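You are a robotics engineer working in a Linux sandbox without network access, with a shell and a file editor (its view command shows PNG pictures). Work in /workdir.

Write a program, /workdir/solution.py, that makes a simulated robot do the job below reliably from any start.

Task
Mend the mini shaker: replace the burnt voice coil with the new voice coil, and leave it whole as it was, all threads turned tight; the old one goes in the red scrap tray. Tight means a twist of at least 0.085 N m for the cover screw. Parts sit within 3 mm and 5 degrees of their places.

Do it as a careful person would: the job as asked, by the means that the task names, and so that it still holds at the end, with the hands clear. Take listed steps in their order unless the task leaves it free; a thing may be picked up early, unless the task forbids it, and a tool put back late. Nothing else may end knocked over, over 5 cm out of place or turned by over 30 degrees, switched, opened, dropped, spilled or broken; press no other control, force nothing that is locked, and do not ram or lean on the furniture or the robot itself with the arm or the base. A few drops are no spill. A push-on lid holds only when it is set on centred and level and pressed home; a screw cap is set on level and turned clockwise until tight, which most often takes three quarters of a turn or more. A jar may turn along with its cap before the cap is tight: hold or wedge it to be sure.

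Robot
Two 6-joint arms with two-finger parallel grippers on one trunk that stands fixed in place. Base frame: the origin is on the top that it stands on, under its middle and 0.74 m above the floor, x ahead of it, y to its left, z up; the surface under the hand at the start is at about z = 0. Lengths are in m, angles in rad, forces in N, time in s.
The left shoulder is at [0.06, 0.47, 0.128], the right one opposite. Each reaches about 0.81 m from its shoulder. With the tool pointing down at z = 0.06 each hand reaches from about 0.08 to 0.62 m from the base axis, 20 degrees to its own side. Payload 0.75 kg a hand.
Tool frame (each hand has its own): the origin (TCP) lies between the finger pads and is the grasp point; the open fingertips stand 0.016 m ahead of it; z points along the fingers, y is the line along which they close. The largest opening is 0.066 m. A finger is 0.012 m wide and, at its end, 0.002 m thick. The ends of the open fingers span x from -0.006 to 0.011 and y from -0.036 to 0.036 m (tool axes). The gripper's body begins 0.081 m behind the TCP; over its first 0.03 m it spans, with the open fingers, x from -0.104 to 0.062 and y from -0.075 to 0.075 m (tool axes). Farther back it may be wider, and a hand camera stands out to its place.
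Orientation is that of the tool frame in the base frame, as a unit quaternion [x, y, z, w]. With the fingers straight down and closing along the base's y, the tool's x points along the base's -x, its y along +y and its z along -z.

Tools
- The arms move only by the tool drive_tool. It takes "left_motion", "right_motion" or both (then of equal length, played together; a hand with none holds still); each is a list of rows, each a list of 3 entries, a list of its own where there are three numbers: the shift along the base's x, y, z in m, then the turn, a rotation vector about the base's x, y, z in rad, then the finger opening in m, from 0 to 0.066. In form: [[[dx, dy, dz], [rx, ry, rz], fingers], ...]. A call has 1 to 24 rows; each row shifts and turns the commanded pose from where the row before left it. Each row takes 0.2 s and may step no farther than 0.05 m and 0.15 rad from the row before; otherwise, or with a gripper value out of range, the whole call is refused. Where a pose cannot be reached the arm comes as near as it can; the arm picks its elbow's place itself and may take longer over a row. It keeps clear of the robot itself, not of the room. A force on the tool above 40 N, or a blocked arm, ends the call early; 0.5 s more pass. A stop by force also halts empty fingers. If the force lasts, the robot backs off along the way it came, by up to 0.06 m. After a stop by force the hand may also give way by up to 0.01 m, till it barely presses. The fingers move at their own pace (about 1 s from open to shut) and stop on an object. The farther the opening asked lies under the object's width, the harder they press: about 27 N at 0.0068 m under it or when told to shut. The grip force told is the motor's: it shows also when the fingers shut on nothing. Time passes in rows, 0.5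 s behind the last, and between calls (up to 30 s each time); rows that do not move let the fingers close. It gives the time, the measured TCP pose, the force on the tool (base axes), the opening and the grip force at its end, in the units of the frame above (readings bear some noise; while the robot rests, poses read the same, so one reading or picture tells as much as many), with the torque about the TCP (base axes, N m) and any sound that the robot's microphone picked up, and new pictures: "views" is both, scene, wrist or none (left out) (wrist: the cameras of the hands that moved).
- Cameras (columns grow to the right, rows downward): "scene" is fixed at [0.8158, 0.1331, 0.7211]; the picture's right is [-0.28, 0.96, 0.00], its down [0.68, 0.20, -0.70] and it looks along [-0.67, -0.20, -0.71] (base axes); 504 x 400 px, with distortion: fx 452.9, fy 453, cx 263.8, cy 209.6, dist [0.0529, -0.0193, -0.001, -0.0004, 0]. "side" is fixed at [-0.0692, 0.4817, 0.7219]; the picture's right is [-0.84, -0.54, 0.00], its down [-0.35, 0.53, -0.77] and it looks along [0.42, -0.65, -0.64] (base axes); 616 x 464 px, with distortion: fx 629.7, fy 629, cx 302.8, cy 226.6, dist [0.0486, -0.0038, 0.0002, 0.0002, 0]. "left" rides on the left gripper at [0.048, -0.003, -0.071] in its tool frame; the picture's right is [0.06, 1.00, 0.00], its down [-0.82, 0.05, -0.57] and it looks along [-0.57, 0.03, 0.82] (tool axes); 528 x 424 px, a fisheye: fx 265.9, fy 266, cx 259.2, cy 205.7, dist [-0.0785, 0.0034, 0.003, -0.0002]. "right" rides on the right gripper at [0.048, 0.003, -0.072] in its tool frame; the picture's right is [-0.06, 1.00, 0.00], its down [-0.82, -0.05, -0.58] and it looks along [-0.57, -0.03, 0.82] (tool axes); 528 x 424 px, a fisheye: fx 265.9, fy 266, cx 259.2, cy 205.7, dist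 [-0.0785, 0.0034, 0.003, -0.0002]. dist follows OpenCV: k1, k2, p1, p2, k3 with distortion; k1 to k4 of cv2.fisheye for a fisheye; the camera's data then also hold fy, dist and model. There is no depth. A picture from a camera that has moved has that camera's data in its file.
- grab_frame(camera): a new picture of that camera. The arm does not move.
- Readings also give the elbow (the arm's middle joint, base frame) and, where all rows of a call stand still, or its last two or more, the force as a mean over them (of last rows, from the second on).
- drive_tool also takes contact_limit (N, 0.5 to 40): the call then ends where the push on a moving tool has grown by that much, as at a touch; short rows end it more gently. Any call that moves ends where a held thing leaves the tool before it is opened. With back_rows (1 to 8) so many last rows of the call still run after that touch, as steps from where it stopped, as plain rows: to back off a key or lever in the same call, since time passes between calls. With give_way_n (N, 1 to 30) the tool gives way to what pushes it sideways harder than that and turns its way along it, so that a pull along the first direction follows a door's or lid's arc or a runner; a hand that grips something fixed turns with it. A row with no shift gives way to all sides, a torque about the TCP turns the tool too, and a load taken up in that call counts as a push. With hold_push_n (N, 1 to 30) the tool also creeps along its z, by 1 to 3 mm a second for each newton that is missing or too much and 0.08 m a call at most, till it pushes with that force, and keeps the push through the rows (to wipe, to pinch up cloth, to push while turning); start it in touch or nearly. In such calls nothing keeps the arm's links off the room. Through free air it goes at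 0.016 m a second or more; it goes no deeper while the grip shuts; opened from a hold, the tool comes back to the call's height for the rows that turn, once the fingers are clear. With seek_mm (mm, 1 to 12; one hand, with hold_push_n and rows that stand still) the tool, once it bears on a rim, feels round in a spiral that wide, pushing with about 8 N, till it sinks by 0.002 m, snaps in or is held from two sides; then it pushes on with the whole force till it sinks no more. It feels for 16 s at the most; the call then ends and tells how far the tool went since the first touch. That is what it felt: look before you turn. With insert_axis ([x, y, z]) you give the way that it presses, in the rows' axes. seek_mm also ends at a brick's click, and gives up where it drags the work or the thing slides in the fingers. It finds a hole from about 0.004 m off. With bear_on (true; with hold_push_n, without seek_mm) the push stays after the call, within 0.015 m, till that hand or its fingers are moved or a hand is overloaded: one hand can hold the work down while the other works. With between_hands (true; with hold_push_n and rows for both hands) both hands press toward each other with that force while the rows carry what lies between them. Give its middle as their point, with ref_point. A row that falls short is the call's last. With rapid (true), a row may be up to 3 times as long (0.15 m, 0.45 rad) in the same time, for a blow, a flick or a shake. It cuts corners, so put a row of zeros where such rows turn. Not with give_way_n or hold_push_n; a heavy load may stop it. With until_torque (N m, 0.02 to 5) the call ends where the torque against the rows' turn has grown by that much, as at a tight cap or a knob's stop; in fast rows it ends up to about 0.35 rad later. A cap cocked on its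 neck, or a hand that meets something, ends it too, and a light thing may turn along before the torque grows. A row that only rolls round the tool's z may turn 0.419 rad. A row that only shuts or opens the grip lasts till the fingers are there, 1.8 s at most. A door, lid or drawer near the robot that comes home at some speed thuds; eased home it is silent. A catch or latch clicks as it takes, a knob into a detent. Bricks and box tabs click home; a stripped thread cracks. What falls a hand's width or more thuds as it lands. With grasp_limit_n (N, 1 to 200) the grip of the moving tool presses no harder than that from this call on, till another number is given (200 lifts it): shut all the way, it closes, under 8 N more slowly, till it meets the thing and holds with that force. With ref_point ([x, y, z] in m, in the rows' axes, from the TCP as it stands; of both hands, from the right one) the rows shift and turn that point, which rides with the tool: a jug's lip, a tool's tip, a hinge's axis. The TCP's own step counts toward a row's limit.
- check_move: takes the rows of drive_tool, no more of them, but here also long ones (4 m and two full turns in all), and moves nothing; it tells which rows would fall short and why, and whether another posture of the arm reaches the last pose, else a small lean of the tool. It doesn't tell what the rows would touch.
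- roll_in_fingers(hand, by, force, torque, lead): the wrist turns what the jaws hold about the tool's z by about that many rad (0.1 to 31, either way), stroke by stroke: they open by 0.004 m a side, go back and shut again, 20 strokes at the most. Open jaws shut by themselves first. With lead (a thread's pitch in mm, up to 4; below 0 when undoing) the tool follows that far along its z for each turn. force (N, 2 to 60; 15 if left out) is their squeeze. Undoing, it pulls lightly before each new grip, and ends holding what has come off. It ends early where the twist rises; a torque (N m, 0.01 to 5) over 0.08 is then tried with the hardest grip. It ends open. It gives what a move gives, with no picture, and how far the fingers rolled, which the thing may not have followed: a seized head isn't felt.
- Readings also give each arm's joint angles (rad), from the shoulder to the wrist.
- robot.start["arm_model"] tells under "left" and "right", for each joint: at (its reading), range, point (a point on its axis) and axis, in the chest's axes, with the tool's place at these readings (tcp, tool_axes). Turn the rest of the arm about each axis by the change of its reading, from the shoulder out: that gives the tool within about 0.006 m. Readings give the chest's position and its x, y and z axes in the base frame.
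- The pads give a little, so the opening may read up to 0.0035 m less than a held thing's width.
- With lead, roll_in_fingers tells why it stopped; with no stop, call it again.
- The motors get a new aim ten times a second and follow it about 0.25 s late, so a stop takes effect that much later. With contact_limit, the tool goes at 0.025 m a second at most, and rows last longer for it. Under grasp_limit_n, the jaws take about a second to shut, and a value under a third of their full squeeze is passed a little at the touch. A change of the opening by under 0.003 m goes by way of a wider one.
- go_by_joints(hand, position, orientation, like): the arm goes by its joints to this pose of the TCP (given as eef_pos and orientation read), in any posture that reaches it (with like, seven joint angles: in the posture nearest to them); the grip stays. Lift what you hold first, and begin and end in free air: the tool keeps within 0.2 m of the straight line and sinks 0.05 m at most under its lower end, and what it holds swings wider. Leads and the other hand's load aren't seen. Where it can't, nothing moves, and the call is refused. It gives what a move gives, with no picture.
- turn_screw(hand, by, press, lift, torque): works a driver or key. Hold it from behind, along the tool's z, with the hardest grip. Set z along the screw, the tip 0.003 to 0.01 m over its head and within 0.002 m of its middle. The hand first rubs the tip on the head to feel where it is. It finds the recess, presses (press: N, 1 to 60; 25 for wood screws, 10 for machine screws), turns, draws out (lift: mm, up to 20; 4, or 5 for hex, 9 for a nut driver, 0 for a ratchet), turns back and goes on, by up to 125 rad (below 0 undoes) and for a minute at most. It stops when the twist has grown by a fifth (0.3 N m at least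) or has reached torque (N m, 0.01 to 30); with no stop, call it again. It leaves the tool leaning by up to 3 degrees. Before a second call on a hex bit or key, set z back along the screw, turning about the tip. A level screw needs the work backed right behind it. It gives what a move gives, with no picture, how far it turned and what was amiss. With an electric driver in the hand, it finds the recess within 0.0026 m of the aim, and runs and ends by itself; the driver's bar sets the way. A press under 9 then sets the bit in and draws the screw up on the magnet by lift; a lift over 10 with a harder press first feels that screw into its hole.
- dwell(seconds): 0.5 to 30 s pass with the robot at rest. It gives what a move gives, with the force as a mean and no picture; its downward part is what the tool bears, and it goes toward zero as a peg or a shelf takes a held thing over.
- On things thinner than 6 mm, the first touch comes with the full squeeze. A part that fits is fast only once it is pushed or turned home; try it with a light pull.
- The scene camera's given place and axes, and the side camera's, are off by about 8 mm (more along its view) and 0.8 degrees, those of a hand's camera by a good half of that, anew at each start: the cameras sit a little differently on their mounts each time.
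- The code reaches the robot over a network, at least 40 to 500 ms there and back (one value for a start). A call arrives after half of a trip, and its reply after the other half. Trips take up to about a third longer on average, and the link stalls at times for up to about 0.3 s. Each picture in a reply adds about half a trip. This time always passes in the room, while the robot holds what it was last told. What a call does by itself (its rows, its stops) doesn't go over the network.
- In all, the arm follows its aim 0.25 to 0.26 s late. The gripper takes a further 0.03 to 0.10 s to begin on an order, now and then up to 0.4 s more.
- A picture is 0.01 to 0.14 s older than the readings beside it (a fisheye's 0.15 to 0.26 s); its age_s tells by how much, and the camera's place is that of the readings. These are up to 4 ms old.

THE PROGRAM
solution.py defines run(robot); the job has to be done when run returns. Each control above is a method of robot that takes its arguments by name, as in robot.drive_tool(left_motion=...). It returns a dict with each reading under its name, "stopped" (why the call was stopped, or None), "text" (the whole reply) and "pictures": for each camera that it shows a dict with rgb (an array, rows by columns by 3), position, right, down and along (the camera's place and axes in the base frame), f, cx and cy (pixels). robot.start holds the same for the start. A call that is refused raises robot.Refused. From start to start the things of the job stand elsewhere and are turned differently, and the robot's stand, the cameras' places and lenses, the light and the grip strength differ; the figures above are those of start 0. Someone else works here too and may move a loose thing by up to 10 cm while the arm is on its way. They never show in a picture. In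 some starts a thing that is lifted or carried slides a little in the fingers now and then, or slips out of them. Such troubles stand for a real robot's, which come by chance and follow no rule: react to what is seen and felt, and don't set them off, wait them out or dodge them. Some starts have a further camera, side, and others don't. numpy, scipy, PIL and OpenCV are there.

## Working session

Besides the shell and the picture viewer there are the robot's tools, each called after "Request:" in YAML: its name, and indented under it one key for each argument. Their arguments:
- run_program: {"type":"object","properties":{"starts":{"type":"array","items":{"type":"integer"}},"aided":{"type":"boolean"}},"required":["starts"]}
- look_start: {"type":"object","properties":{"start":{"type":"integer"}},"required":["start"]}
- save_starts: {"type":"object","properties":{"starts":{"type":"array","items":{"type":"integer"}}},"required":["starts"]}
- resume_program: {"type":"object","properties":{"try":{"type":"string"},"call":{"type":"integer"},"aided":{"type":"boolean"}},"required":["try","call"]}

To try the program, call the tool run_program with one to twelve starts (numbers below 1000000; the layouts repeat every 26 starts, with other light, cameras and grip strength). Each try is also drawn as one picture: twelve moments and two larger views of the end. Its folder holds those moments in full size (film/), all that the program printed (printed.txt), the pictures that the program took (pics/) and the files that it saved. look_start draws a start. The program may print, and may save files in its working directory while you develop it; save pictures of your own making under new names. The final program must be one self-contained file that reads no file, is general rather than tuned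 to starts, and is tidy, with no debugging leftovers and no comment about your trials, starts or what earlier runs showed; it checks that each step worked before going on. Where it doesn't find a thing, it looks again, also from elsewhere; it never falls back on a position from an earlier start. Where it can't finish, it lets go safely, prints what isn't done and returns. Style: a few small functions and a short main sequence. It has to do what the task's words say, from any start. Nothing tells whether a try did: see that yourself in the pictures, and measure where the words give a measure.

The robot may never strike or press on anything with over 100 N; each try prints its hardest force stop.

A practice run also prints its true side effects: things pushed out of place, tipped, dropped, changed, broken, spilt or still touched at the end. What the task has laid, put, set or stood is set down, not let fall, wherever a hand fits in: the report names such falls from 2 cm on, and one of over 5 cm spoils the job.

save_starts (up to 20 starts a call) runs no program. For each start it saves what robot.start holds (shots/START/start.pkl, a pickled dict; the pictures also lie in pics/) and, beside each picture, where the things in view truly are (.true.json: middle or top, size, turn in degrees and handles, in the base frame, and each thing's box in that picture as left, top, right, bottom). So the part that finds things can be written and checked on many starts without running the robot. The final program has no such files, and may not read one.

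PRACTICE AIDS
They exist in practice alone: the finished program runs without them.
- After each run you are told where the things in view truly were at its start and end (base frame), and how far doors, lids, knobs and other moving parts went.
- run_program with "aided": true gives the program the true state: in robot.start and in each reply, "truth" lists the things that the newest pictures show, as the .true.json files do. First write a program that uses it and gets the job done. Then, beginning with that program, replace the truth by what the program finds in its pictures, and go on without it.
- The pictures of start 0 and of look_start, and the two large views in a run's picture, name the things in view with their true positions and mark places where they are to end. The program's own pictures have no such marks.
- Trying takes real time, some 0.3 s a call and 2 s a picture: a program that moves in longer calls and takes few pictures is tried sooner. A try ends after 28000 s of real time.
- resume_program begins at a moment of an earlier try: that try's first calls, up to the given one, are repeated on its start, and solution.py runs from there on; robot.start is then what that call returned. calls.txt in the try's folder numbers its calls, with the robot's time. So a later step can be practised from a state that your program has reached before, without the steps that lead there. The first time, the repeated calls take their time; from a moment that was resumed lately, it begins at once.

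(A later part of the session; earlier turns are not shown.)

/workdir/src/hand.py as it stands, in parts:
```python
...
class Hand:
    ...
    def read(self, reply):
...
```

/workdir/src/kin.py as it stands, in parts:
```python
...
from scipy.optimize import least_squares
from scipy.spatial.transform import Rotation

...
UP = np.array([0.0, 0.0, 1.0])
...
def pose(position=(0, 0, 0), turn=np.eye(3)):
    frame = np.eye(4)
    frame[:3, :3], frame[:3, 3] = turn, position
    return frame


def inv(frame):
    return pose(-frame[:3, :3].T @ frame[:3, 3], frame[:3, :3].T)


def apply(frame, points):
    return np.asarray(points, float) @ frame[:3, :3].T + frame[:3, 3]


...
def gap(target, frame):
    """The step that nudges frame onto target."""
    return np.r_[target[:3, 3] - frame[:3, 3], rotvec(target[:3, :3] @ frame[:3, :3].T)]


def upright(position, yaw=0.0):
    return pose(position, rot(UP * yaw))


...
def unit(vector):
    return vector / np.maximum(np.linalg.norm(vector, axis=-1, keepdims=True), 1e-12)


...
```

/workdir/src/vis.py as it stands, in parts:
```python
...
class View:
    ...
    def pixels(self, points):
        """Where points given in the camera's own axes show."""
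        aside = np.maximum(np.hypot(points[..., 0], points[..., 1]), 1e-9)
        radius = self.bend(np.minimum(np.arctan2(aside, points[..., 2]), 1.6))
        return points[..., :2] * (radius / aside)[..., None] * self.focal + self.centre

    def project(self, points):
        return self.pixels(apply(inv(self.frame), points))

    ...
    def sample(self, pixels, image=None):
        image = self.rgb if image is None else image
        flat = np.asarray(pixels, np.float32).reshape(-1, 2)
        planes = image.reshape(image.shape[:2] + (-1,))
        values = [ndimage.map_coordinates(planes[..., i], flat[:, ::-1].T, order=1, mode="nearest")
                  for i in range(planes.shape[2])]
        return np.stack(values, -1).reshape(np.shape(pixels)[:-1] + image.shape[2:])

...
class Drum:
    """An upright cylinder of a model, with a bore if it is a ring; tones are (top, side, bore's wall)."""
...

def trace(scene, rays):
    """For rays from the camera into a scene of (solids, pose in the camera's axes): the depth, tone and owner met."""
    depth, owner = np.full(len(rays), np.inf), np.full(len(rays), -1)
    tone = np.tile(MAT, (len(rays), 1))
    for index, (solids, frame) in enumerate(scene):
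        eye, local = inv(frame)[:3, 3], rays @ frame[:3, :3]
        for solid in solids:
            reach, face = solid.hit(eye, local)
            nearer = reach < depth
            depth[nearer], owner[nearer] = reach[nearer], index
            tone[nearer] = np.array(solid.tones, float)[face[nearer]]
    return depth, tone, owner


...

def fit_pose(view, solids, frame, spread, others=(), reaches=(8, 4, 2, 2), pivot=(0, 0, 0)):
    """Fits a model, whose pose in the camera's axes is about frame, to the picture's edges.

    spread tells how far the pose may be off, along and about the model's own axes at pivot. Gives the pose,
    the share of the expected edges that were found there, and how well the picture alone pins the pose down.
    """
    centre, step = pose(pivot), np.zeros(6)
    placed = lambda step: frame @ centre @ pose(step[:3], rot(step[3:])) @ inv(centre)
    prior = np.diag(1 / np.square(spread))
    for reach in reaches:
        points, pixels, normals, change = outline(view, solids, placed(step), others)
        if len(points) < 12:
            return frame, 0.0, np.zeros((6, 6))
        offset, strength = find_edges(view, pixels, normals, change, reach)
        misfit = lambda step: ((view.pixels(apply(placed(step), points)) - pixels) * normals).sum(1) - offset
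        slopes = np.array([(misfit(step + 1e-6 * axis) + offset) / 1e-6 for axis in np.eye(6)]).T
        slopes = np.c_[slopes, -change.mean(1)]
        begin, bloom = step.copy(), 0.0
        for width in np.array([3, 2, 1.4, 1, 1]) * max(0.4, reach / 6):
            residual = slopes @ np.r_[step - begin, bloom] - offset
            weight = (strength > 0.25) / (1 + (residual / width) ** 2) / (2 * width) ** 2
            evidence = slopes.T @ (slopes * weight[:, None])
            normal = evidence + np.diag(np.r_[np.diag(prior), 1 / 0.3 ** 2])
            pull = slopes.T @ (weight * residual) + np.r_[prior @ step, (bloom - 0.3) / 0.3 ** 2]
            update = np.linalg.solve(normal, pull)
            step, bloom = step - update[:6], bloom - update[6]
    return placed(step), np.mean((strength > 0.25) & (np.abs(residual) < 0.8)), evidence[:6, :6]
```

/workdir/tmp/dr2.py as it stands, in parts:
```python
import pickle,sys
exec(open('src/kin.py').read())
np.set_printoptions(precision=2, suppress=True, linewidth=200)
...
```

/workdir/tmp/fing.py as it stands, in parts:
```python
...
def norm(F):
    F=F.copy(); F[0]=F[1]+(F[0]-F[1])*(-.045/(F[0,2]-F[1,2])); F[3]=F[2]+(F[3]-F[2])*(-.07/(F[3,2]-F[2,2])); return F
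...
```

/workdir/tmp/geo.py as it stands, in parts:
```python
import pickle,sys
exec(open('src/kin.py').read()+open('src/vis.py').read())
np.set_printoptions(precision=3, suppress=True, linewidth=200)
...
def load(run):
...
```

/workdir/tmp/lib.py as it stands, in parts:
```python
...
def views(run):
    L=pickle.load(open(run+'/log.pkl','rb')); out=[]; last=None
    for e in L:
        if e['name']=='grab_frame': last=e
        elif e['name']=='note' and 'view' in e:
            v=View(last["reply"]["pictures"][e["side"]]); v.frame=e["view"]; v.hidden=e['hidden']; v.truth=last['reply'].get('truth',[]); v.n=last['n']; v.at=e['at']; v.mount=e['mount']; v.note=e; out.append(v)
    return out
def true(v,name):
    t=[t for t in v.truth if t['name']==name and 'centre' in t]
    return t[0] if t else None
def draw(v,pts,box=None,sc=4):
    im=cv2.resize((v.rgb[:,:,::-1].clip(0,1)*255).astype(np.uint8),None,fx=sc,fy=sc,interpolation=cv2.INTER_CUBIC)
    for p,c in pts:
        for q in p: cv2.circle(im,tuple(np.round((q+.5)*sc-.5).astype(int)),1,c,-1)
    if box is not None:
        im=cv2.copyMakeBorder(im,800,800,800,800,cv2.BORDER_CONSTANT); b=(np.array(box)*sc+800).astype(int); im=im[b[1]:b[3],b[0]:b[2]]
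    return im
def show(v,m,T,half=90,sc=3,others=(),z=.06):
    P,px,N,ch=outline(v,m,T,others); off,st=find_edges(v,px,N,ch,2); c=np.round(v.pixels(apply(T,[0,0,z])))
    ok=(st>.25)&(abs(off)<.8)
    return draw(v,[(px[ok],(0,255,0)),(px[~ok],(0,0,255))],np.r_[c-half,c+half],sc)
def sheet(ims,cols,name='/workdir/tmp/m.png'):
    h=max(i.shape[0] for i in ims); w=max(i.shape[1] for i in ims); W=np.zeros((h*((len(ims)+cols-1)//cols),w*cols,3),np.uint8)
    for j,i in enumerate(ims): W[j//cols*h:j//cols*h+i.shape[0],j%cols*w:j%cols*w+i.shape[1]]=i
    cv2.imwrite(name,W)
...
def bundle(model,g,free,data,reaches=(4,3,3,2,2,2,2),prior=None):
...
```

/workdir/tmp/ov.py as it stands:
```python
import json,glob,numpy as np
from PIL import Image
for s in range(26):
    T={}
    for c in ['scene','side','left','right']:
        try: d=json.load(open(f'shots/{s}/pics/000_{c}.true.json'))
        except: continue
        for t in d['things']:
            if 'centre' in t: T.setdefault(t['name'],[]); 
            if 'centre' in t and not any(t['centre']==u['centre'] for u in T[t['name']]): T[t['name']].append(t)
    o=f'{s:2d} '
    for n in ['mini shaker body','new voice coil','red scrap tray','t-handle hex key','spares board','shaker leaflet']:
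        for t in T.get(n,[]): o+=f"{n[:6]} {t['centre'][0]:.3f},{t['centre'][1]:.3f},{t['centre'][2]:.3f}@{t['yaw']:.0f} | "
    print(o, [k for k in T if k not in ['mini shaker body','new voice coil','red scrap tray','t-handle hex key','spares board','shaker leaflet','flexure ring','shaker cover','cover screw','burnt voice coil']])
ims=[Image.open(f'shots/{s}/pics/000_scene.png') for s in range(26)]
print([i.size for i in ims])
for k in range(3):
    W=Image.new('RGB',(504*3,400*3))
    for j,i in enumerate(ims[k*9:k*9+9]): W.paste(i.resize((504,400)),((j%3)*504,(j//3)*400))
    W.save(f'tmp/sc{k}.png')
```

```bash
cd /workdir && python3 tmp/ov.py; cat src/ex.py; ls old; ls runs | tail -30; cat shots/0/pics/000_scene.true.json | head -c 3000
```

```text
 0 mini s 0.270,-0.082,0.038@-85 | new vo 0.413,-0.189,0.031@-14 | red sc 0.381,0.163,0.015@-81 | t-hand 0.373,-0.444,0.059@6 | spares 0.349,-0.406,0.020@-84 | shaker 0.581,-0.051,0.133@-96 |  ['blue shop towel', 'red shop towel']
 1 mini s 0.320,-0.047,0.038@-74 | new vo 0.219,-0.269,0.031@-129 | red sc 0.416,0.288,0.015@-73 | t-hand 0.386,-0.364,0.059@-23 | spares 0.383,-0.320,0.020@-113 | shaker 0.626,0.029,0.133@-90 |  ['blue shop towel', 'red shop towel', 'orange t-shirt']
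 2 mini s 0.306,-0.099,0.038@-134 | new vo 0.218,-0.283,0.012@170 | red sc 0.342,0.258,0.015@-86 | t-hand 0.379,-0.379,0.059@4 | spares 0.357,-0.340,0.020@-86 | shaker 0.580,-0.046,0.133@-88 |  ['blue shop towel', 'red shop towel']
 3 mini s 0.316,-0.108,0.038@-53 | new vo 0.318,-0.187,0.016@8 | red sc 0.242,0.074,0.015@-173 | t-hand 0.318,-0.366,0.059@5 | spares 0.295,-0.328,0.020@-85 | shaker 0.571,-0.011,0.133@-90 |  ['red shop towel', 'orange t-shirt', 'red plug']
 4 mini s 0.286,-0.109,0.038@-123 | new vo 0.375,-0.261,0.031@-23 | red sc 0.365,0.165,0.015@-121 | t-hand 0.376,-0.424,0.059@14 | spares 0.347,-0.390,0.020@-76 | shaker 0.587,-0.033,0.133@-82 |  ['orange t-shirt', 'red shop towel', 'blue shop towel', 'red lead']
 5 mini s 0.359,-0.158,0.038@-99 | new vo 0.361,-0.045,0.031@-100 | red sc 0.379,0.267,0.015@-76 | t-hand 0.359,-0.428,0.059@-1 | spares 0.340,-0.388,0.020@-91 | shaker 0.595,-0.076,0.133@-88 |  ['orange t-shirt', 'red lead', 'yellow lead', 'green lead']
 6 mini s 0.383,-0.185,0.038@-87 | new vo 0.206,-0.325,0.012@98 | red sc 0.327,0.002,0.015@112 | t-hand 0.370,-0.405,0.059@0 | spares 0.350,-0.365,0.020@-90 | shaker 0.601,-0.088,0.133@-90 |  ['blue shop towel', 'red shop towel', 'red plug', 'orange t-shirt', 'yellow plug']
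 7 mini s 0.301,-0.003,0.038@-78 | new vo 0.200,-0.236,0.031@-80 | red sc 0.306,0.339,0.015@-85 | t-hand 0.353,-0.298,0.059@-2 | spares 0.335,-0.257,0.020@-92 | shaker 0.556,0.027,0.133@-87 |  ['red shop towel', 'blue shop towel', 'orange t-shirt']
 8 mini s 0.330,-0.090,0.038@-58 | new vo 0.356,-0.283,0.039@172 | red sc 0.258,0.074,0.015@-177 | t-hand 0.343,-0.394,0.059@-6 | spares 0.328,-0.352,0.020@-96 | shaker 0.548,-0.024,0.133@-92 |  ['orange t-shirt', 'red lead', 'yellow lead', 'green lead']
 9 mini s 0.306,-0.020,0.038@-61 | new vo 0.347,-0.273,0.031@132 | red sc 0.342,0.218,0.015@-66 | t-hand 0.323,-0.436,0.059@-11 | spares 0.312,-0.392,0.020@-101 | shaker 0.614,-0.097,0.133@-87 |  ['blue shop towel', 'red shop towel']
10 mini s 0.290,-0.147,0.038@-44 | new vo 0.378,-0.305,0.039@71 | red sc 0.307,0.179,0.015@-107 | t-hand 0.369,-0.377,0.059@16 | spares 0.338,-0.344,0.020@-74 | shaker 0.560,-0.061,0.133@-89 |  ['orange t-shirt', 'red lead', 'yellow lead', 'red shop towel']
11 mini s 0.318,0.073,0.038@-94 | new vo 0.385,-0.199,0.039@164 | red sc 0.300,0.374,0.015@-97 | t-hand 0.305,-0.265,0.059@-38 |  ['red lead', 'yellow lead', 'green lead', 'blue lead', 'white lead', 'red shop towel', 'orange t-shirt']
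12 mini s 0.248,-0.021,0.038@-132 | new vo 0.318,-0.291,0.039@15 | red sc 0.294,0.246,0.015@-63 | t-hand 0.332,-0.347,0.059@-6 | spares 0.317,-0.305,0.020@-96 | shaker 0.571,-0.078,0.133@-92 |  ['red shop towel', 'blue shop towel', 'orange t-shirt']
13 mini s 0.204,-0.058,0.038@-49 | new vo 0.335,0.005,0.031@-169 | red sc 0.358,0.337,0.015@-105 | t-hand 0.378,-0.318,0.059@15 | spares 0.348,-0.285,0.020@-75 | shaker 0.557,0.048,0.133@-94 |  ['orange t-shirt', 'red shop towel', 'red lead', 'yellow lead']
14 mini s 0.292,0.062,0.038@-55 | new vo 0.304,-0.184,0.031@146 | red sc 0.353,0.246,0.015@-86 | t-hand 0.359,-0.421,0.059@17 | spares 0.329,-0.388,0.020@-73 | shaker 0.591,-0.053,0.133@-84 |  ['blue shop towel', 'red shop towel']
15 mini s 0.370,-0.158,0.038@-120 | new vo 0.412,-0.323,0.039@-119 | red sc 0.388,0.056,0.015@-50 | t-hand 0.425,-0.414,0.059@37 | spares 0.385,-0.394,0.020@-53 | shaker 0.605,0.004,0.133@-93 |  ['orange t-shirt', 'red plug', 'red lead', 'yellow plug']
16 mini s 0.214,0.053,0.038@-140 | new vo 0.216,-0.220,0.031@170 | red sc 0.325,0.249,0.015@-97 | t-hand 0.328,-0.433,0.059@-28 | spares 0.329,-0.388,0.020@-118 | shaker 0.542,0.004,0.133@-91 |  ['blue shop towel', 'red shop towel']
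17 mini s 0.291,-0.087,0.038@-93 | new vo 0.433,-0.319,0.031@120 | red sc 0.378,0.216,0.015@-95 | t-hand 0.336,-0.439,0.059@-13 | spares 0.326,-0.395,0.020@-103 | shaker 0.584,-0.004,0.133@-85 |  ['blue shop towel', 'red shop towel']
18 mini s 0.394,-0.131,0.038@-113 | new vo 0.276,0.032,0.031@0 | red sc 0.390,0.211,0.015@-91 | t-hand 0.401,-0.368,0.059@5 | spares 0.377,-0.329,0.020@-85 | shaker 0.603,-0.033,0.133@-88 |  ['orange t-shirt', 'red shop towel', 'red lead', 'red plug']
19 mini s 0.323,-0.108,0.038@-50 | new vo 0.221,0.098,0.031@-98 | red sc 0.338,0.122,0.015@-117 | t-hand 0.346,-0.367,0.059@-3 | spares 0.329,-0.326,0.020@-93 | shaker 0.562,0.028,0.133@-89 |  ['red shop towel', 'orange t-shirt', 'red plug']
20 mini s 0.279,-0.042,0.038@-117 | new vo 0.296,-0.345,0.039@61 | red sc 0.352,0.203,0.015@-115 | t-hand 0.370,-0.405,0.059@0 | spares 0.350,-0.365,0.020@-90 | shaker 0.617,-0.054,0.133@-91 |  ['blue shop towel', 'red shop towel']
21 mini s 0.410,-0.047,0.038@-62 | new vo 0.291,-0.385,0.039@82 | red sc 0.341,0.181,0.015@-102 | t-hand 0.350,-0.443,0.059@-7 | spares 0.335,-0.401,0.020@-97 | shaker 0.626,-0.038,0.133@-92 |  ['blue shop towel', 'red shop towel']
22 mini s 0.216,-0.008,0.038@-49 | new vo 0.171,-0.324,0.031@-127 | red sc 0.361,0.217,0.015@-81 | t-hand 0.352,-0.364,0.059@-13 | spares 0.342,-0.320,0.020@-103 | shaker 0.560,-0.092,0.133@-91 |  ['blue shop towel', 'red shop towel', 'orange t-shirt']
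23 mini s 0.339,0.008,0.038@-112 | new vo 0.357,-0.221,0.031@-171 | red sc 0.373,0.235,0.015@-89 | t-hand 0.344,-0.449,0.059@-31 | spares 0.347,-0.404,0.020@-121 | shaker 0.609,-0.045,0.133@-96 |  ['blue shop towel', 'red shop towel']
24 mini s 0.301,0.054,0.038@-76 | new vo 0.195,-0.165,0.031@99 | red sc 0.314,0.234,0.015@-115 | t-hand 0.352,-0.346,0.059@8 | spares 0.326,-0.309,0.020@-82 | shaker 0.550,0.036,0.133@-83 |  ['blue shop towel', 'red shop towel']
25 mini s 0.192,-0.129,0.038@-66 | new vo 0.326,-0.095,0.031@-146 | red sc 0.334,0.115,0.015@-131 | t-hand 0.336,-0.381,0.059@7 | spares 0.311,-0.344,0.020@-83 | shaker 0.565,-0.046,0.133@-90 |  ['red plug', 'yellow plug', 'red lead', 'yellow lead']
[(504, 400), (504, 400), (504, 400), (504, 400), (504, 400), (504, 400), (504, 400), (504, 400), (504, 400), (504, 400), (504, 400), (504, 400), (504, 400), (504, 400), (504, 400), (504, 400), (504, 400), (504, 400), (504, 400), (504, 400), (504, 400), (504, 400), (504, 400), (504, 400), (504, 400), (504, 400)]
def say(*a): print(*a)
def mm(g): return np.r_[g[:3]*1e3, np.degrees(g[3:])].round(2)
def sight(h, B, model, first=False):
    v = h.look(); T = inv(v.frame) @ B
    if first:
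        w=(v.rgb.min(2)>0.62*np.percentile(v.rgb.min(2),99)/0.9+0.08).astype(np.uint8)
        n,l,s,c=cv2.connectedComponentsWithStats(w); e=v.pixels(apply(T,[0,0,.077]))
        k=min((k for k in range(1,n) if s[k,4]>1500),key=lambda k:np.linalg.norm(c[k]-e))
        T = pose(turn=rot(np.cross(v.rays(e),v.rays(c[k])))) @ T
    T2, share, ev = fit_pose(v, model, T, np.repeat([.02,.1],3) if first else np.repeat([.003,.01],3), reaches=(16,10,6,3,2,2) if first else (6,3,2,2), pivot=(0,0,.075))
    before = h.at
    if share > .5: h.learn(B @ inv(T2))
    say('  sight share %.2f' % share, mm(gap(h.at, before)))
    return v
def setup(robot):
    b = truth(robot.start, 'mini shaker body')[0]; c = np.array(b['centre']); c[2] = 0
    B = upright(c, np.radians(b['yaw']))
    R, L = Hand(robot,'right'), Hand(robot,'left')
    a, o = (R, L) if c[1] < 0.02 else (L, R)
    s = 1 if a is R else -1
    o.jump(hanging([0.25, 0.40*s, 0.25], -0.3*s))
    hd = a.heading(c)
    a.jump(hanging(c+[0,0,0.22], hd)); say('after jump', a.slack*1e3); a.move(hanging(c+[0,0,0.16], hd)); a.relax()
    say('mount', a.find_mount(a.look(False)), mm(gap(a.mount, a.told_mount)))
    sight(a, B, BODY+COVER+INSIDE+HEADS, True)
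    return a, o, B, hd
def extra(r): return [l for l in r['text'].split('\n') if not l.startswith(('left_','right_','chest','time'))]
def tr(name): return [(t['centre'], t['yaw'], t['tilt']) for t in truth(TRUTH[0], name)]

_drive = Hand.drive
def _logged(self, steps, grip=None, **k):
    q, c = self.q.copy(), self.command.copy(); r = _drive(self, steps, grip, **k)
    note(side=self.side, q0=q, c0=c, c1=self.command.copy(), sag=self.sag.copy(), q1=self.q.copy(), at=self.at); return r
Hand.drive = _logged
_look = Hand.look
def _looked(self, *a, **k):
    v = _look(self, *a, **k); note(side=self.side, view=v.frame.copy(), at=self.at, mount=self.mount, hidden=v.hidden); return v
Hand.look = _looked
def head(h, v, B, s, z0):
    T = inv(v.frame) @ B
    others = [(BODY+COVER+INSIDE, T)]
    m = [Drum(s*SCREW_X,0,.00478,.075,.0803,(BLACK,BLACK)), Drum(s*SCREW_X,0,.003,.06,.075,(BLACK,BLACK))]
    best = max((fit_pose(v, m, T @ pose([0,0,z]), [.0003,.0003,.003,.001,.001,.001], others, reaches=(3,2), pivot=(s*SCREW_X,0,.078)) for z in (z0, z0+.002)), key=lambda r: r[1])
    return (inv(T) @ best[0])[:3,3], best[1]
def tq(a): return a.reply[a.side+'_wrist_torque']
def undo_all(a, B, hd):
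    M = BODY+COVER+INSIDE
    for s in (1,-1):
        S = apply(B, [s*SCREW_X, 0, 0])
        y0 = hd - 2.7; rise = 0
        a.move(hanging(S+[0,0,.135], hd), grip=0.018); sight(a, B, M)
        T = hanging(S+[0,0,.105], y0); a.move(T); a.settle(T); sight(a, B, M)
        for k in range(9):
            T = hanging(S+[0,0,.0925+rise], y0)
            a.settle(T, .0007, .0013); a.open_to(0); a.roll(-5.4); a.open_to(0.018)
            rise = min(rise+.00086, .006)
            if k < 8: a.roll(5.4)
        a.move(pose([0,0,.04]) @ a.at)
def keep(robot, tag, **k):
    hands = [v for v in k.values() if isinstance(v, Hand)]
    st = {n: ({x: y for x, y in v.__dict__.items() if x not in ('robot','chain','reply')} if isinstance(v, Hand) else v) for n, v in k.items()}
    st['_start'] = {x: y for x, y in START[0].items() if x != 'truth'}
    _pk.dump(st, open(f'state_{tag}.pkl', 'wb')); say('kept', tag, 'at call', robot.n)
def back(robot, path):
    st = _pk.load(open(path, 'rb')); real = robot.start; robot.start = START[0] = st.pop('_start')
    for n, v in st.items():
        if isinstance(v, dict) and 'offsets' in v:
            h = Hand(robot, v['side']); h.__dict__.update(v); st[n] = h
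    return st
dev.py
e1.py
e10.py
e11.py
e12.py
e13.py
e14.py
e15.py
e16.py
e2.py
e3.py
e4.py
e5.py
e6.py
e7.py
e8.py
e9.py
ex.py
hand.py
kin.py
models.py
vis.py
x1.py
003_start0
004_start1
004_start14
004_start4
005_start4
006_start4
006_start7
007_start4
008_start4
009_start11
010_start4
011_start4
012_start4
013_start4
014_start4
015_start4
016_start4
017_start4
018_start4
019_start4
020_start4
021_start4
022_start4
023_start0
023_start1
023_start12
023_start14
023_start9
{"time_s": 0.0, "things": [{"name": "mini shaker body", "centre": [0.27, -0.082, 0.038], "size": [0.12, 0.12, 0.076], "yaw": -85.0, "tilt": 0, "foot_top_z": [0.0, 0.076], "box": [196, 214, 269, 282]}, {"name": "new voice coil", "centre": [0.413, -0.189, 0.031], "size": [0.03, 0.03, 0.061], "yaw": -14.0, "tilt": 0, "foot_top_z": [0.0, 0.061], "box": [144, 277, 164, 306]}, {"name": "flexure ring", "centre": [0.27, -0.082, 0.072], "size": [0.055, 0.055, 0.02], "yaw": -85.0, "tilt": 0, "foot_top_z": [0.062, 0.082]}, {"name": "shaker cover", "centre": [0.27, -0.082, 0.079], "size": [0.106, 0.095, 0.024], "yaw": -85.0, "tilt": 0, "foot_top_z": [0.067, 0.091], "box": [206, 212, 260, 252]}, {"name": "cover screw", "centre": [0.266, -0.038, 0.07], "size": [0.01, 0.01, 0.021], "yaw": -85.0, "tilt": 0, "foot_top_z": [0.06, 0.081], "box": [252, 229, 258, 235]}, {"name": "cover screw", "centre": [0.274, -0.126, 0.07], "size": [0.01, 0.01, 0.021], "yaw": -85.0, "tilt": 0, "foot_top_z": [0.06, 0.081], "box": [208, 222, 213, 228]}, {"name": "burnt voice coil", "centre": [0.27, -0.082, 0.074], "size": [0.03, 0.03, 0.061], "yaw": -85.0, "tilt": 0, "foot_top_z": [0.043, 0.104], "box": [229, 217, 236, 228]}, {"name": "red scrap tray", "top": [0.381, 0.163, 0.004], "size": [0.126, 0.096], "yaw": -81.0}, {"name": "red scrap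 tray", "centre": [0.381, 0.163, 0.015], "size": [0.14, 0.11, 0.03], "yaw": -81.0, "tilt": 0, "foot_top_z": [0.0, 0.03], "box": [302, 294, 390, 368]}, {"name": "shaker leaflet", "centre": [0.581, -0.051, 0.133], "size": [0.42, 0.193, 0.265], "yaw": -96.0, "tilt": 0, "foot_top_z": [0.0, 0.265], "box": [-8, 297, 335, 422]}, {"name": "t-handle hex key", "centre": [0.373, -0.444, 0.059], "size": [0.072, 0.016, 0.102], "yaw": 6.0, "tilt": 0, "foot_top_z": [0.008, 0.11], "box": [15, 202, 44, 240]}, {"name": "spares board", "centre": [0.349, -0.406, 0.02], "size": [0.16, 0.14, 0.04], "yaw": -84.0, "tilt": 0, "foot_top_z": [0.0, 0.04], "box": [14, 215, 122, 280]}, {"name": "blue shop towel", "centre": [0.35, 0.438, 0.016], "corners": [[0.426, 0.376, 0.006], [0.412, 0.504, 0.001], [0.229, 0.484, 0.001], [0.235, 0.4, 0.016]], "top_z": 0.059, "own_corners": [[0.361, 0.476, 0.001], [0.429, 0.432, 0.019], [0.403, 0.453, 0.019], [0.229, 0.484, 0.001]], "lies_open": 0.29, "box": [464, 295, 535, 413]}, {"name": "red shop towel", "centre": [0.62, 0.306, 0.023], "corners": [[0.677, 0.224, 0.001], [0.67, 0.355, 0.008], [0.576, 0.405, 0.001], [0.561, 0.255, 0.015]], "top_z": 0.07, "own_corners": [[0.692, 0.294, 0.011], [0.677, 0.224, 0.001], [0.648, 0.249, 0.02], [0.576, 0.405, 0.001]], "lies_open": 0.21}]}
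```

View /workdir/tmp/sc0.png

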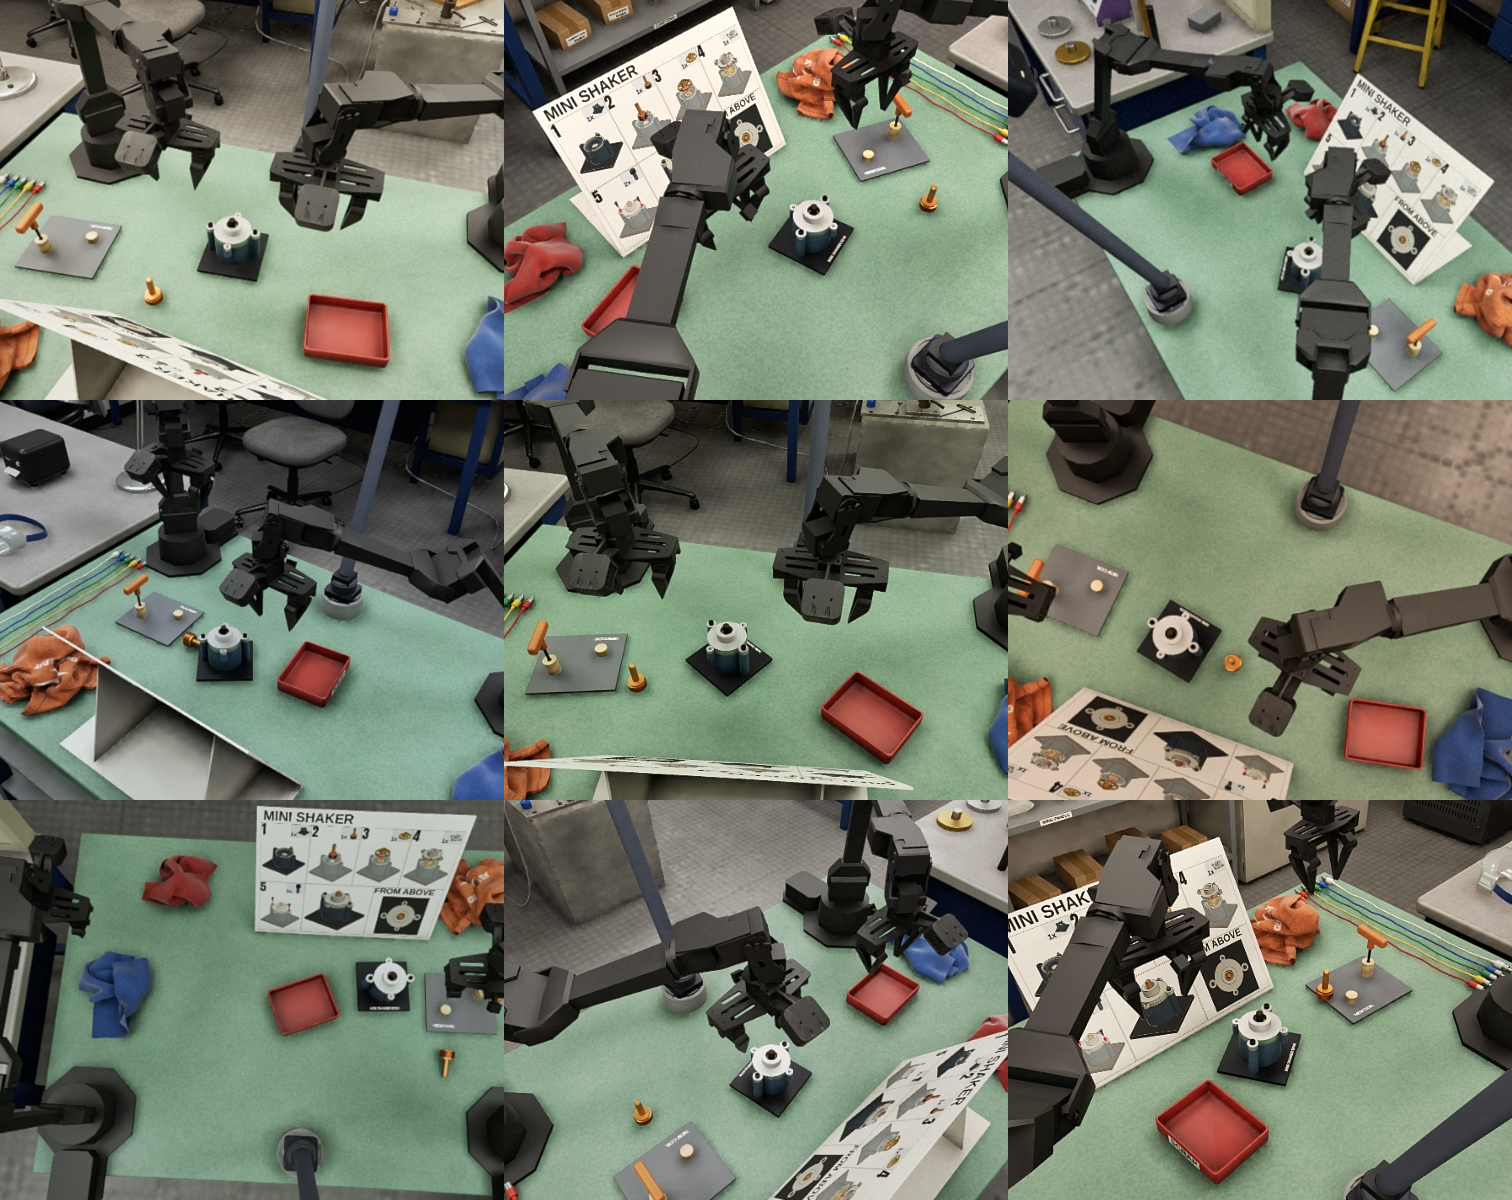

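```bash
cd /workdir
python3 - <<'E'
import pickle,numpy as np
s=pickle.load(open('shots/0/start.pkl','rb'))
m=s['arm_model']['right']; print(np.array(m['range']).round(2).tolist()); print(np.array(m['point']).round(3)); print(np.array(m['axis']).round(2)); print(m['tcp'], m['at'])
print(s.keys()); print(s['pictures']['right'].keys())
import glob
for k in range(26):
    s=pickle.load(open(f'shots/{k}/start.pkl','rb')); print(k,np.round(s['left_eef_pos'],2),np.round(s['right_eef_pos'],2),np.round(s['chest position'],3), end=' | ')
E
ls runs/019_start4 runs/019_start4/pics | head -40; cat runs/019_start4/pics/*_right.json | head -c 700; du -sh runs; df -h . | tail -1
python3 - <<'E'
exec(open('/workdir/tmp/lib.py').read())
V=views('/workdir/runs/019_start4'); print(len(V))
ims=[]
for v in V[-12:]:
    t=true(v,'t-handle hex key')
    if t is None: continue
    c=np.round(v.project(np.array(t['centre'])+[0,0,.02])); ims.append(draw(v,[],np.r_[c-110,c+110],2))
print(t); sheet(ims[-8:],4)
E
```

```text
[[-3.05, 3.05], [-1.82, 1.22], [0.0, 0.0], [0.03, 3.11], [-3.05, 3.05], [-1.83, 2.2], [-3.05, 3.05]]
[[ 0.06  -0.47  -0.048]
 [ 0.06  -0.47   0.   ]
 [ 0.06  -0.47   0.   ]
 [ 0.129 -0.385  0.286]
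 [ 0.255 -0.23   0.297]
 [ 0.318 -0.153  0.303]
 [ 0.317 -0.154  0.198]]
[[ 0.    0.    1.  ]
 [-0.78  0.63  0.  ]
 [ 0.    0.    0.  ]
 [-0.78  0.63  0.  ]
 [ 0.63  0.77  0.06]
 [-0.78  0.63  0.  ]
 [-0.01 -0.01 -1.  ]]
[0.3164, -0.1553, 0.103] [0.8868, 0.16982, 0.0, 1.3439, 0.00087, 1.6434, 0.88191]
dict_keys(['stopped', 'text', 'time', 'left_eef_pos', 'left_orientation', 'left_contact_force', 'left_wrist_torque', 'left_gripper_width', 'left_gripper_force', 'left_joint angles', 'left_elbow', 'right_eef_pos', 'right_orientation', 'right_contact_force', 'right_wrist_torque', 'right_gripper_width', 'right_gripper_force', 'right_joint angles', 'right_elbow', 'chest position', 'chest axes', 'pictures', 'arm_model'])
dict_keys(['position', 'right', 'down', 'along', 'f', 'cx', 'cy', 'fy', 'dist', 'model', 'age_s', 'rgb'])
0 [0.34 0.09 0.23] [ 0.32 -0.16  0.23] [-0.    -0.     0.128] | 1 [0.32 0.15 0.23] [ 0.32 -0.15  0.26] [-0.    -0.     0.128] | 2 [0.33 0.12 0.23] [ 0.32 -0.16  0.23] [-0.    -0.     0.128] | 3 [0.35 0.05 0.23] [ 0.27 -0.22  0.33] [-0.    -0.     0.128] | 4 [0.35 0.06 0.23] [ 0.36 -0.22  0.23] [-0.    -0.     0.128] | 5 [0.34 0.08 0.23] [ 0.41 -0.34  0.26] [-0.    -0.     0.128] | 6 [0.4  0.47 0.25] [ 0.31 -0.28  0.25] [0.    0.    0.128] | 7 [0.35 0.22 0.23] [ 0.35 -0.07  0.25] [ 0.    -0.     0.128] | 8 [0.34 0.08 0.23] [ 0.41 -0.31  0.23] [ 0.    -0.     0.128] | 9 [0.3  0.19 0.27] [ 0.34 -0.09  0.23] [0.    0.    0.128] | 10 [0.35 0.04 0.23] [ 0.34 -0.32  0.28] [ 0.    -0.     0.128] | 11 [0.44 0.38 0.23] [ 0.4  -0.47  0.2 ] [ 0.    -0.     0.128] | 12 [0.36 0.22 0.23] [ 0.33 -0.13  0.23] [-0.    -0.     0.128] | 13 [0.32 0.15 0.23] [ 0.33 -0.12  0.23] [0.    0.    0.128] | 14 [0.35 0.29 0.23] [ 0.29 -0.03  0.23] [ 0.    -0.     0.128] | 15 [0.29 0.03 0.26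] [ 0.34 -0.24  0.23] [ 0.    -0.     0.128] | 16 [0.31 0.34 0.29] [ 0.29 -0.03  0.23] [0.    0.    0.128] | 17 [0.33 0.12 0.27] [ 0.32 -0.15  0.27] [ 0.    -0.     0.128] | 18 [0.35 0.06 0.23] [ 0.35 -0.27  0.28] [ 0.    -0.     0.128] | 19 [0.34 0.09 0.25] [ 0.27 -0.23  0.32] [-0.     0.     0.128] | 20 [0.31 0.16 0.28] [ 0.33 -0.12  0.23] [ 0.    -0.     0.128] | 21 [0.33 0.11 0.23] [ 0.32 -0.16  0.23] [-0.     0.     0.128] | 22 [0.35 0.22 0.23] [ 0.34 -0.09  0.23] [0.    0.    0.128] | 23 [0.35 0.23 0.23] [ 0.28 -0.06  0.27] [-0.    -0.     0.128] | 24 [0.35 0.31 0.28] [ 0.35 -0.04  0.23] [0.    0.    0.128] | 25 [0.29 0.02 0.23] [ 0.28 -0.32  0.34] [0.    0.    0.128] | runs/019_start4:
calls.txt
film
film.png
log.pkl
pics
printed.txt
solution.py
state_overkey.pkl

runs/019_start4/pics:
000_left.json
000_left.png
000_right.json
000_right.png
000_scene.json
000_scene.png
000_side.json
000_side.png
006_right.json
006_right.png
007_right.json
007_right.png
011_right.json
011_right.png
016_right.json
016_right.png
023_right.json
023_right.png
026_right.json
026_right.png
029_right.json
029_right.png
033_right.json
033_right.png
036_right.json
036_right.png
040_right.json
040_right.png
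043_right.json
{"position": [0.3096, -0.2132, 0.302], "right": [0.0563, 0.9984, -0.0124], "down": [0.8236, -0.0394, 0.5659], "along": [0.5645, -0.0421, -0.8244], "f": 265.9, "cx": 259.2, "cy": 205.7, "fy": 266.0, "dist": [-0.0785, 0.0034, 0.003, -0.0002], "model": "fisheye", "age_s": 0.187}{"position": [0.2578, -0.1483, 0.2222], "right": [-0.8155, 0.5788, -0.0008], "down": [0.4817, 0.6796, 0.5533], "along": [0.3207, 0.4508, -0.833], "f": 265.9, "cx": 259.2, "cy": 205.7, "fy": 266.0, "dist": [-0.0785, 0.0034, 0.003, -0.0002], "model": "fisheye", "age_s": 0.168}{"position": [0.2578, -0.1483, 0.2223], "right": [-0.8155, 0.5788, -0.0008], "down": [0.4817, 0.6795, 0.5533], "along": [0.3208, 0.4509, -0.8329], "f886M	runs
/dev/vda        252G  2.4G   79G   3% /
16
{'name': 't-handle hex key', 'centre': [0.376, -0.424, 0.059], 'size': [0.072, 0.016, 0.102], 'yaw': 14.0, 'tilt': 0, 'foot_top_z': [0.008, 0.11]}
```

View /workdir/tmp/m.png

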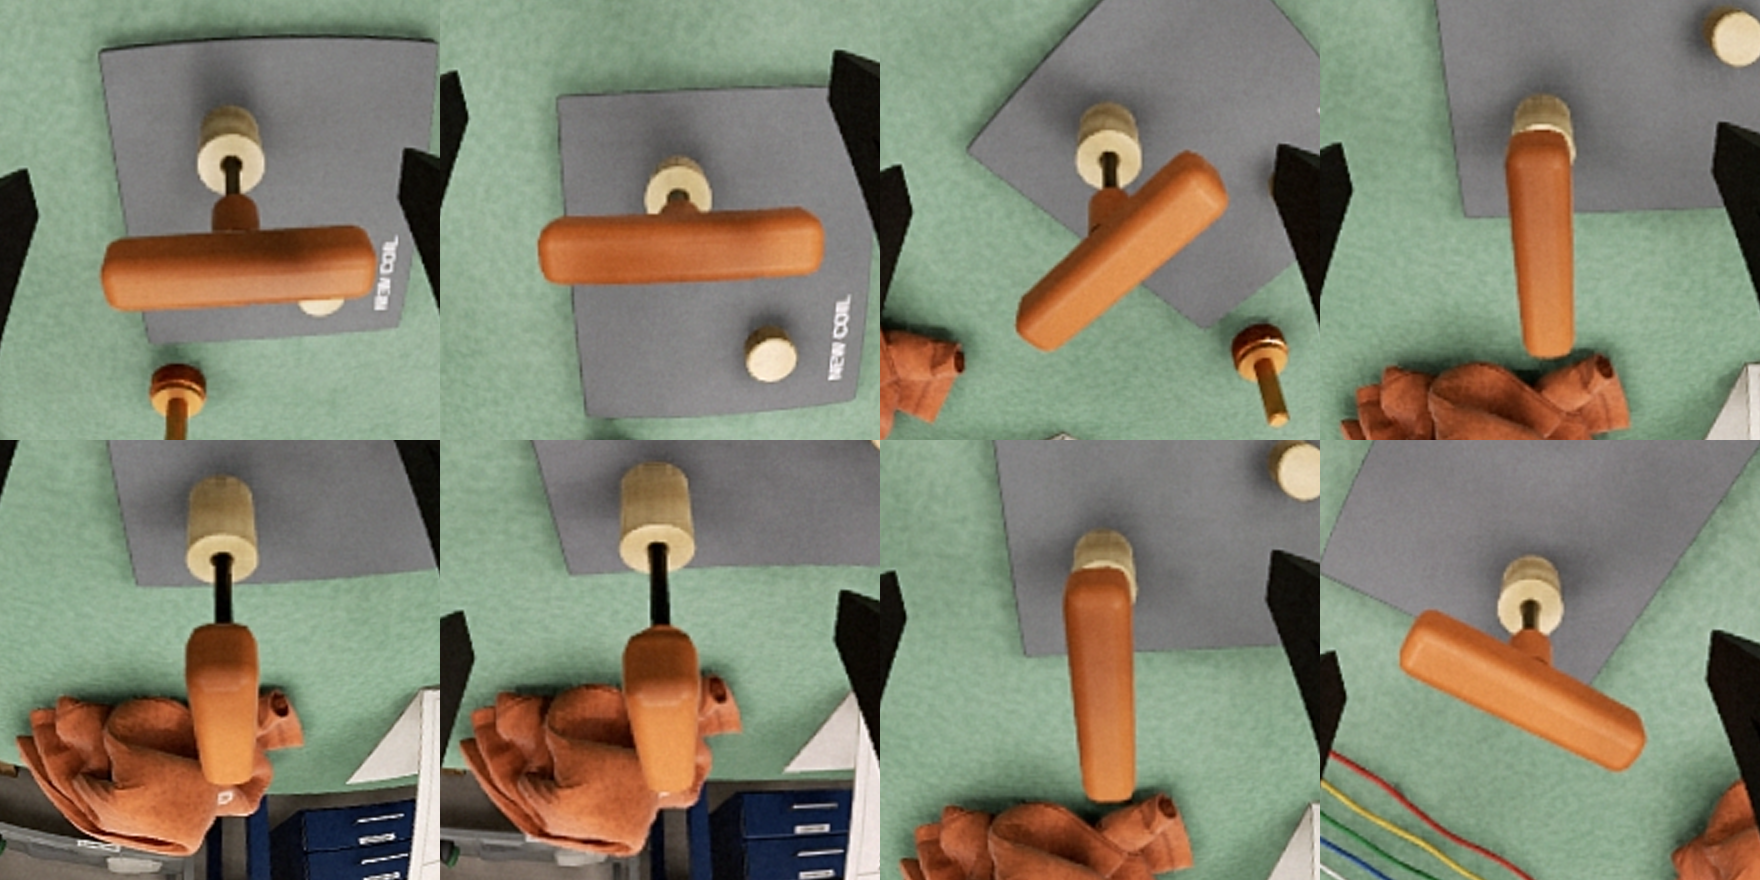

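```bash
cd /workdir && python3 - <<'E'
import re
s=open('src/vis.py').read()
bar='''class Bar:
    """A box of a model with rounded edges, all of one tone."""

    def __init__(self, height, halves, radius, tone):
        self.middle, self.core, self.radius, self.tones = UP * height, np.array(halves) - radius, radius, (tone,)
        ball = unit(np.random.default_rng(0).normal(size=(1500, 3)))
        self.skin = self.middle + self.core * np.sign(ball) + radius * ball

    def hit(self, eye, rays):
        near = self.middle
        for _ in range(20):
            reach = ((near - eye) * rays).sum(1)
            passing = eye + rays * reach[:, None]
            near = np.clip(passing, self.middle - self.core, self.middle + self.core)
        inside = self.radius ** 2 - ((passing - near) ** 2).sum(1)
        return np.where((inside > 0) & (reach > 0), reach - np.sqrt(np.abs(inside)), np.inf), np.zeros(len(rays), int)

    def edges(self, eye, spacing):
        seen = Rotation.align_vectors([UP], [self.middle - eye])[0].apply(self.skin - eye)
        loop = self.skin[ConvexHull(seen[:, :2] / seen[:, 2:]).vertices]
        loop = np.vstack([loop, loop[0]])
        run = np.r_[0, np.cumsum(np.linalg.norm(np.diff(loop, axis=0), axis=1))]
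        stops = np.linspace(0, run[-1], 80, endpoint=False)
        along = lambda ahead: np.array([np.interp(stops + ahead, run, column) for column in loop.T]).T
        return along(0), unit(along(0.0004) - along(-0.0004))


def trace('''
s=s.replace('def trace(',bar,1)
s=s.replace('''def fit_pose(view, solids, frame, spread, others=(), reaches=(8, 4, 2, 2), pivot=(0, 0, 0)):''','''def fit_pose(view, solids, frame, spread, others, reaches, centre):''')
s=s.replace('''    spread tells how far the pose may be off, along and about the model's own axes at pivot. Gives the pose,
    the share of the expected edges that were found there, and how well the picture alone pins the pose down.
    """
    centre, step = pose(pivot), np.zeros(6)
''','''    spread tells how far the pose may be off, along and about the axes of centre, a frame within the model.
    Gives the pose and the share of the expected edges that were found there.
    """
    step = np.zeros(6)
''')
s=s.replace("return frame, 0.0, np.zeros((6, 6))","return frame, 0.0")
s=s.replace('''            evidence = slopes.T @ (slopes * weight[:, None])
            normal = evidence + np.diag(np.r_[np.diag(prior), 1 / 0.3 ** 2])
''','''            normal = slopes.T @ (slopes * weight[:, None]) + np.diag(np.r_[np.diag(prior), 1 / 0.3 ** 2])
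''')
s=s.replace(", evidence[:6, :6]","")
open('src/vis.py','w').write(s)
k=open('src/kin.py').read()
k=k.replace("from scipy.spatial.transform","from scipy.spatial import ConvexHull\nfrom scipy.spatial.transform")
open('src/kin.py','w').write(k)
E
cat > tmp/fitkey.py <<'E'
exec(open('/workdir/tmp/lib.py').read())
V=views('/workdir/runs/019_start4')[-12:]
ORANGE=(.75,.38,.15); WOOD=(.88,.8,.58); DULL_WOOD=(.58,.52,.33); BOARD=(.48,.5,.5)
def model(g,kind=None):
    return [Bar(.110-g['hz'],(g['hx'],g['hy'],g['hz']),g['r'],ORANGE), Drum(0,0,g['cr'],g['cz'],.097,(ORANGE,(.5,.22,.07))), Drum(0,0,g['sr'],.008,.09,(VOID,VOID)),
      Drum(0,0,g['hr'],.008,g['ht'],(WOOD,DULL_WOOD,DULL_WOOD),g['hb']), Drum(0,0,.035,0,.008,(BOARD,BOARD))]
g=dict(hx=.036,hy=.008,hz=.008,r=.004,cr=.0065,cz=.082,sr=.0029,hr=.011,ht=.04,hb=.0037)
K=upright([.376,-.424,0],np.radians(14)); data=[]
for v in V:
    T,sh=fit_pose(v,model(g),inv(v.frame)@K,np.repeat([.005,.03],3),[],(10,6,3,2),pose([0,0,.08])); data.append([v,T,0]); print(round(sh,2),(gap(v.frame@T@pose([0,0,.1]),K@pose([0,0,.1]))*[1e3,1e3,1e3,57,57,57]).round(1))
g=bundle(model,g,['hy','hz','r','cr','cz','sr','hr','ht'],data)
for v,T,_ in data:
    T,sh=fit_pose(v,model(g),T,np.repeat([.005,.03],3),[],(3,2),pose([0,0,.08])); print(round(sh,2),(gap(v.frame@T@pose([0,0,.1]),K@pose([0,0,.1]))*[1e3,1e3,1e3,57,57,57]).round(1))
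sheet([show(v,model(g),T,110,2,z=.08) for v,T,_ in data[4:]],4)
v,T,_=data[4]
for p in ([0,0,.11],[.008,0,.04],[0,.025,.008]): print(v.sample(v.pixels(apply(T,np.array([p])))))
E
python3 tmp/fitkey.py
```

```text
1.0 [-2.8 -0.6 -3.3 -0.4 -0.1  0.1]
0.88 [-2.7 -0.7 -2.4  0.   0.7 -0.1]
0.86 [-3.4 -1.  -2.6  0.2 -0.8 -0. ]
0.59 [-4.4  0.5 -2.1 -0.6 -0.5 -0.1]
0.63 [-5.3 -1.5  0.9  0.3 -1.2 -0.5]
0.7 [-5.8  0.6 -3.4 -0.8 -0.1 -0.2]
0.69 [-3.8  0.4 -0.8 -0.6  0.4  0.4]
0.9 [-3.   0.3 -2.1 -0.3  0.7 -0.4]
0.48 [-9.4  1.1  3.7 -1.9 -1.7  2.5]
0.5 [-7.6 -0.6  1.8 -1.1 -1.3  0.3]
0.87 [-2.7  0.2 -2.1  0.1  0.9 -0.3]
0.72 [-3.6 -1.5 -1.8  1.   0.2  0. ]
mad 0.140 {'hy': 7.93, 'hz': 9.24, 'r': 5.65, 'cr': 6.68, 'cz': 72.28, 'sr': 2.39, 'hr': 12.28, 'ht': 37.52} [-0.505]
sd {'hy': 0.01, 'hz': 0.04, 'r': 0.05, 'cr': 0.03, 'cz': 0.12, 'sr': 0.03, 'hr': 0.03, 'ht': 0.22}
1.0 [-3.7 -0.8 -0.  -1.  -1.6  0. ]
1.0 [-3.4 -0.9 -0.2  0.  -1.4 -0.1]
0.98 [-3.8 -1.1 -0.2  0.1 -2.1  0. ]
0.94 [-4.5 -0.   0.4  0.9 -0.2 -0.1]
0.96 [-4.9 -0.4  0.9  1.2 -0.3  0.1]
0.92 [-5.7  0.1 -0.3  0.7  0.3 -0.2]
0.94 [-4.2  0.   0.8  0.7 -0.6 -0.2]
0.91 [-3.2  0.1  0.  -0.5 -1.  -0.1]
0.49 [-4.7  2.5  1.4 -1.9 -2.3  4.5]
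0.57 [-3.   1.4 -0.2 -1.6 -1.9  2.9]
0.89 [-3.3  0.   0.7  0.1 -0.9 -0. ]
0.97 [-3.9 -1.1  0.3 -0.4 -0.4  0.2]
[[0.8   0.56  0.399]]
[[0.869 0.809 0.697]]
[[0.161 0.126 0.067]]
```

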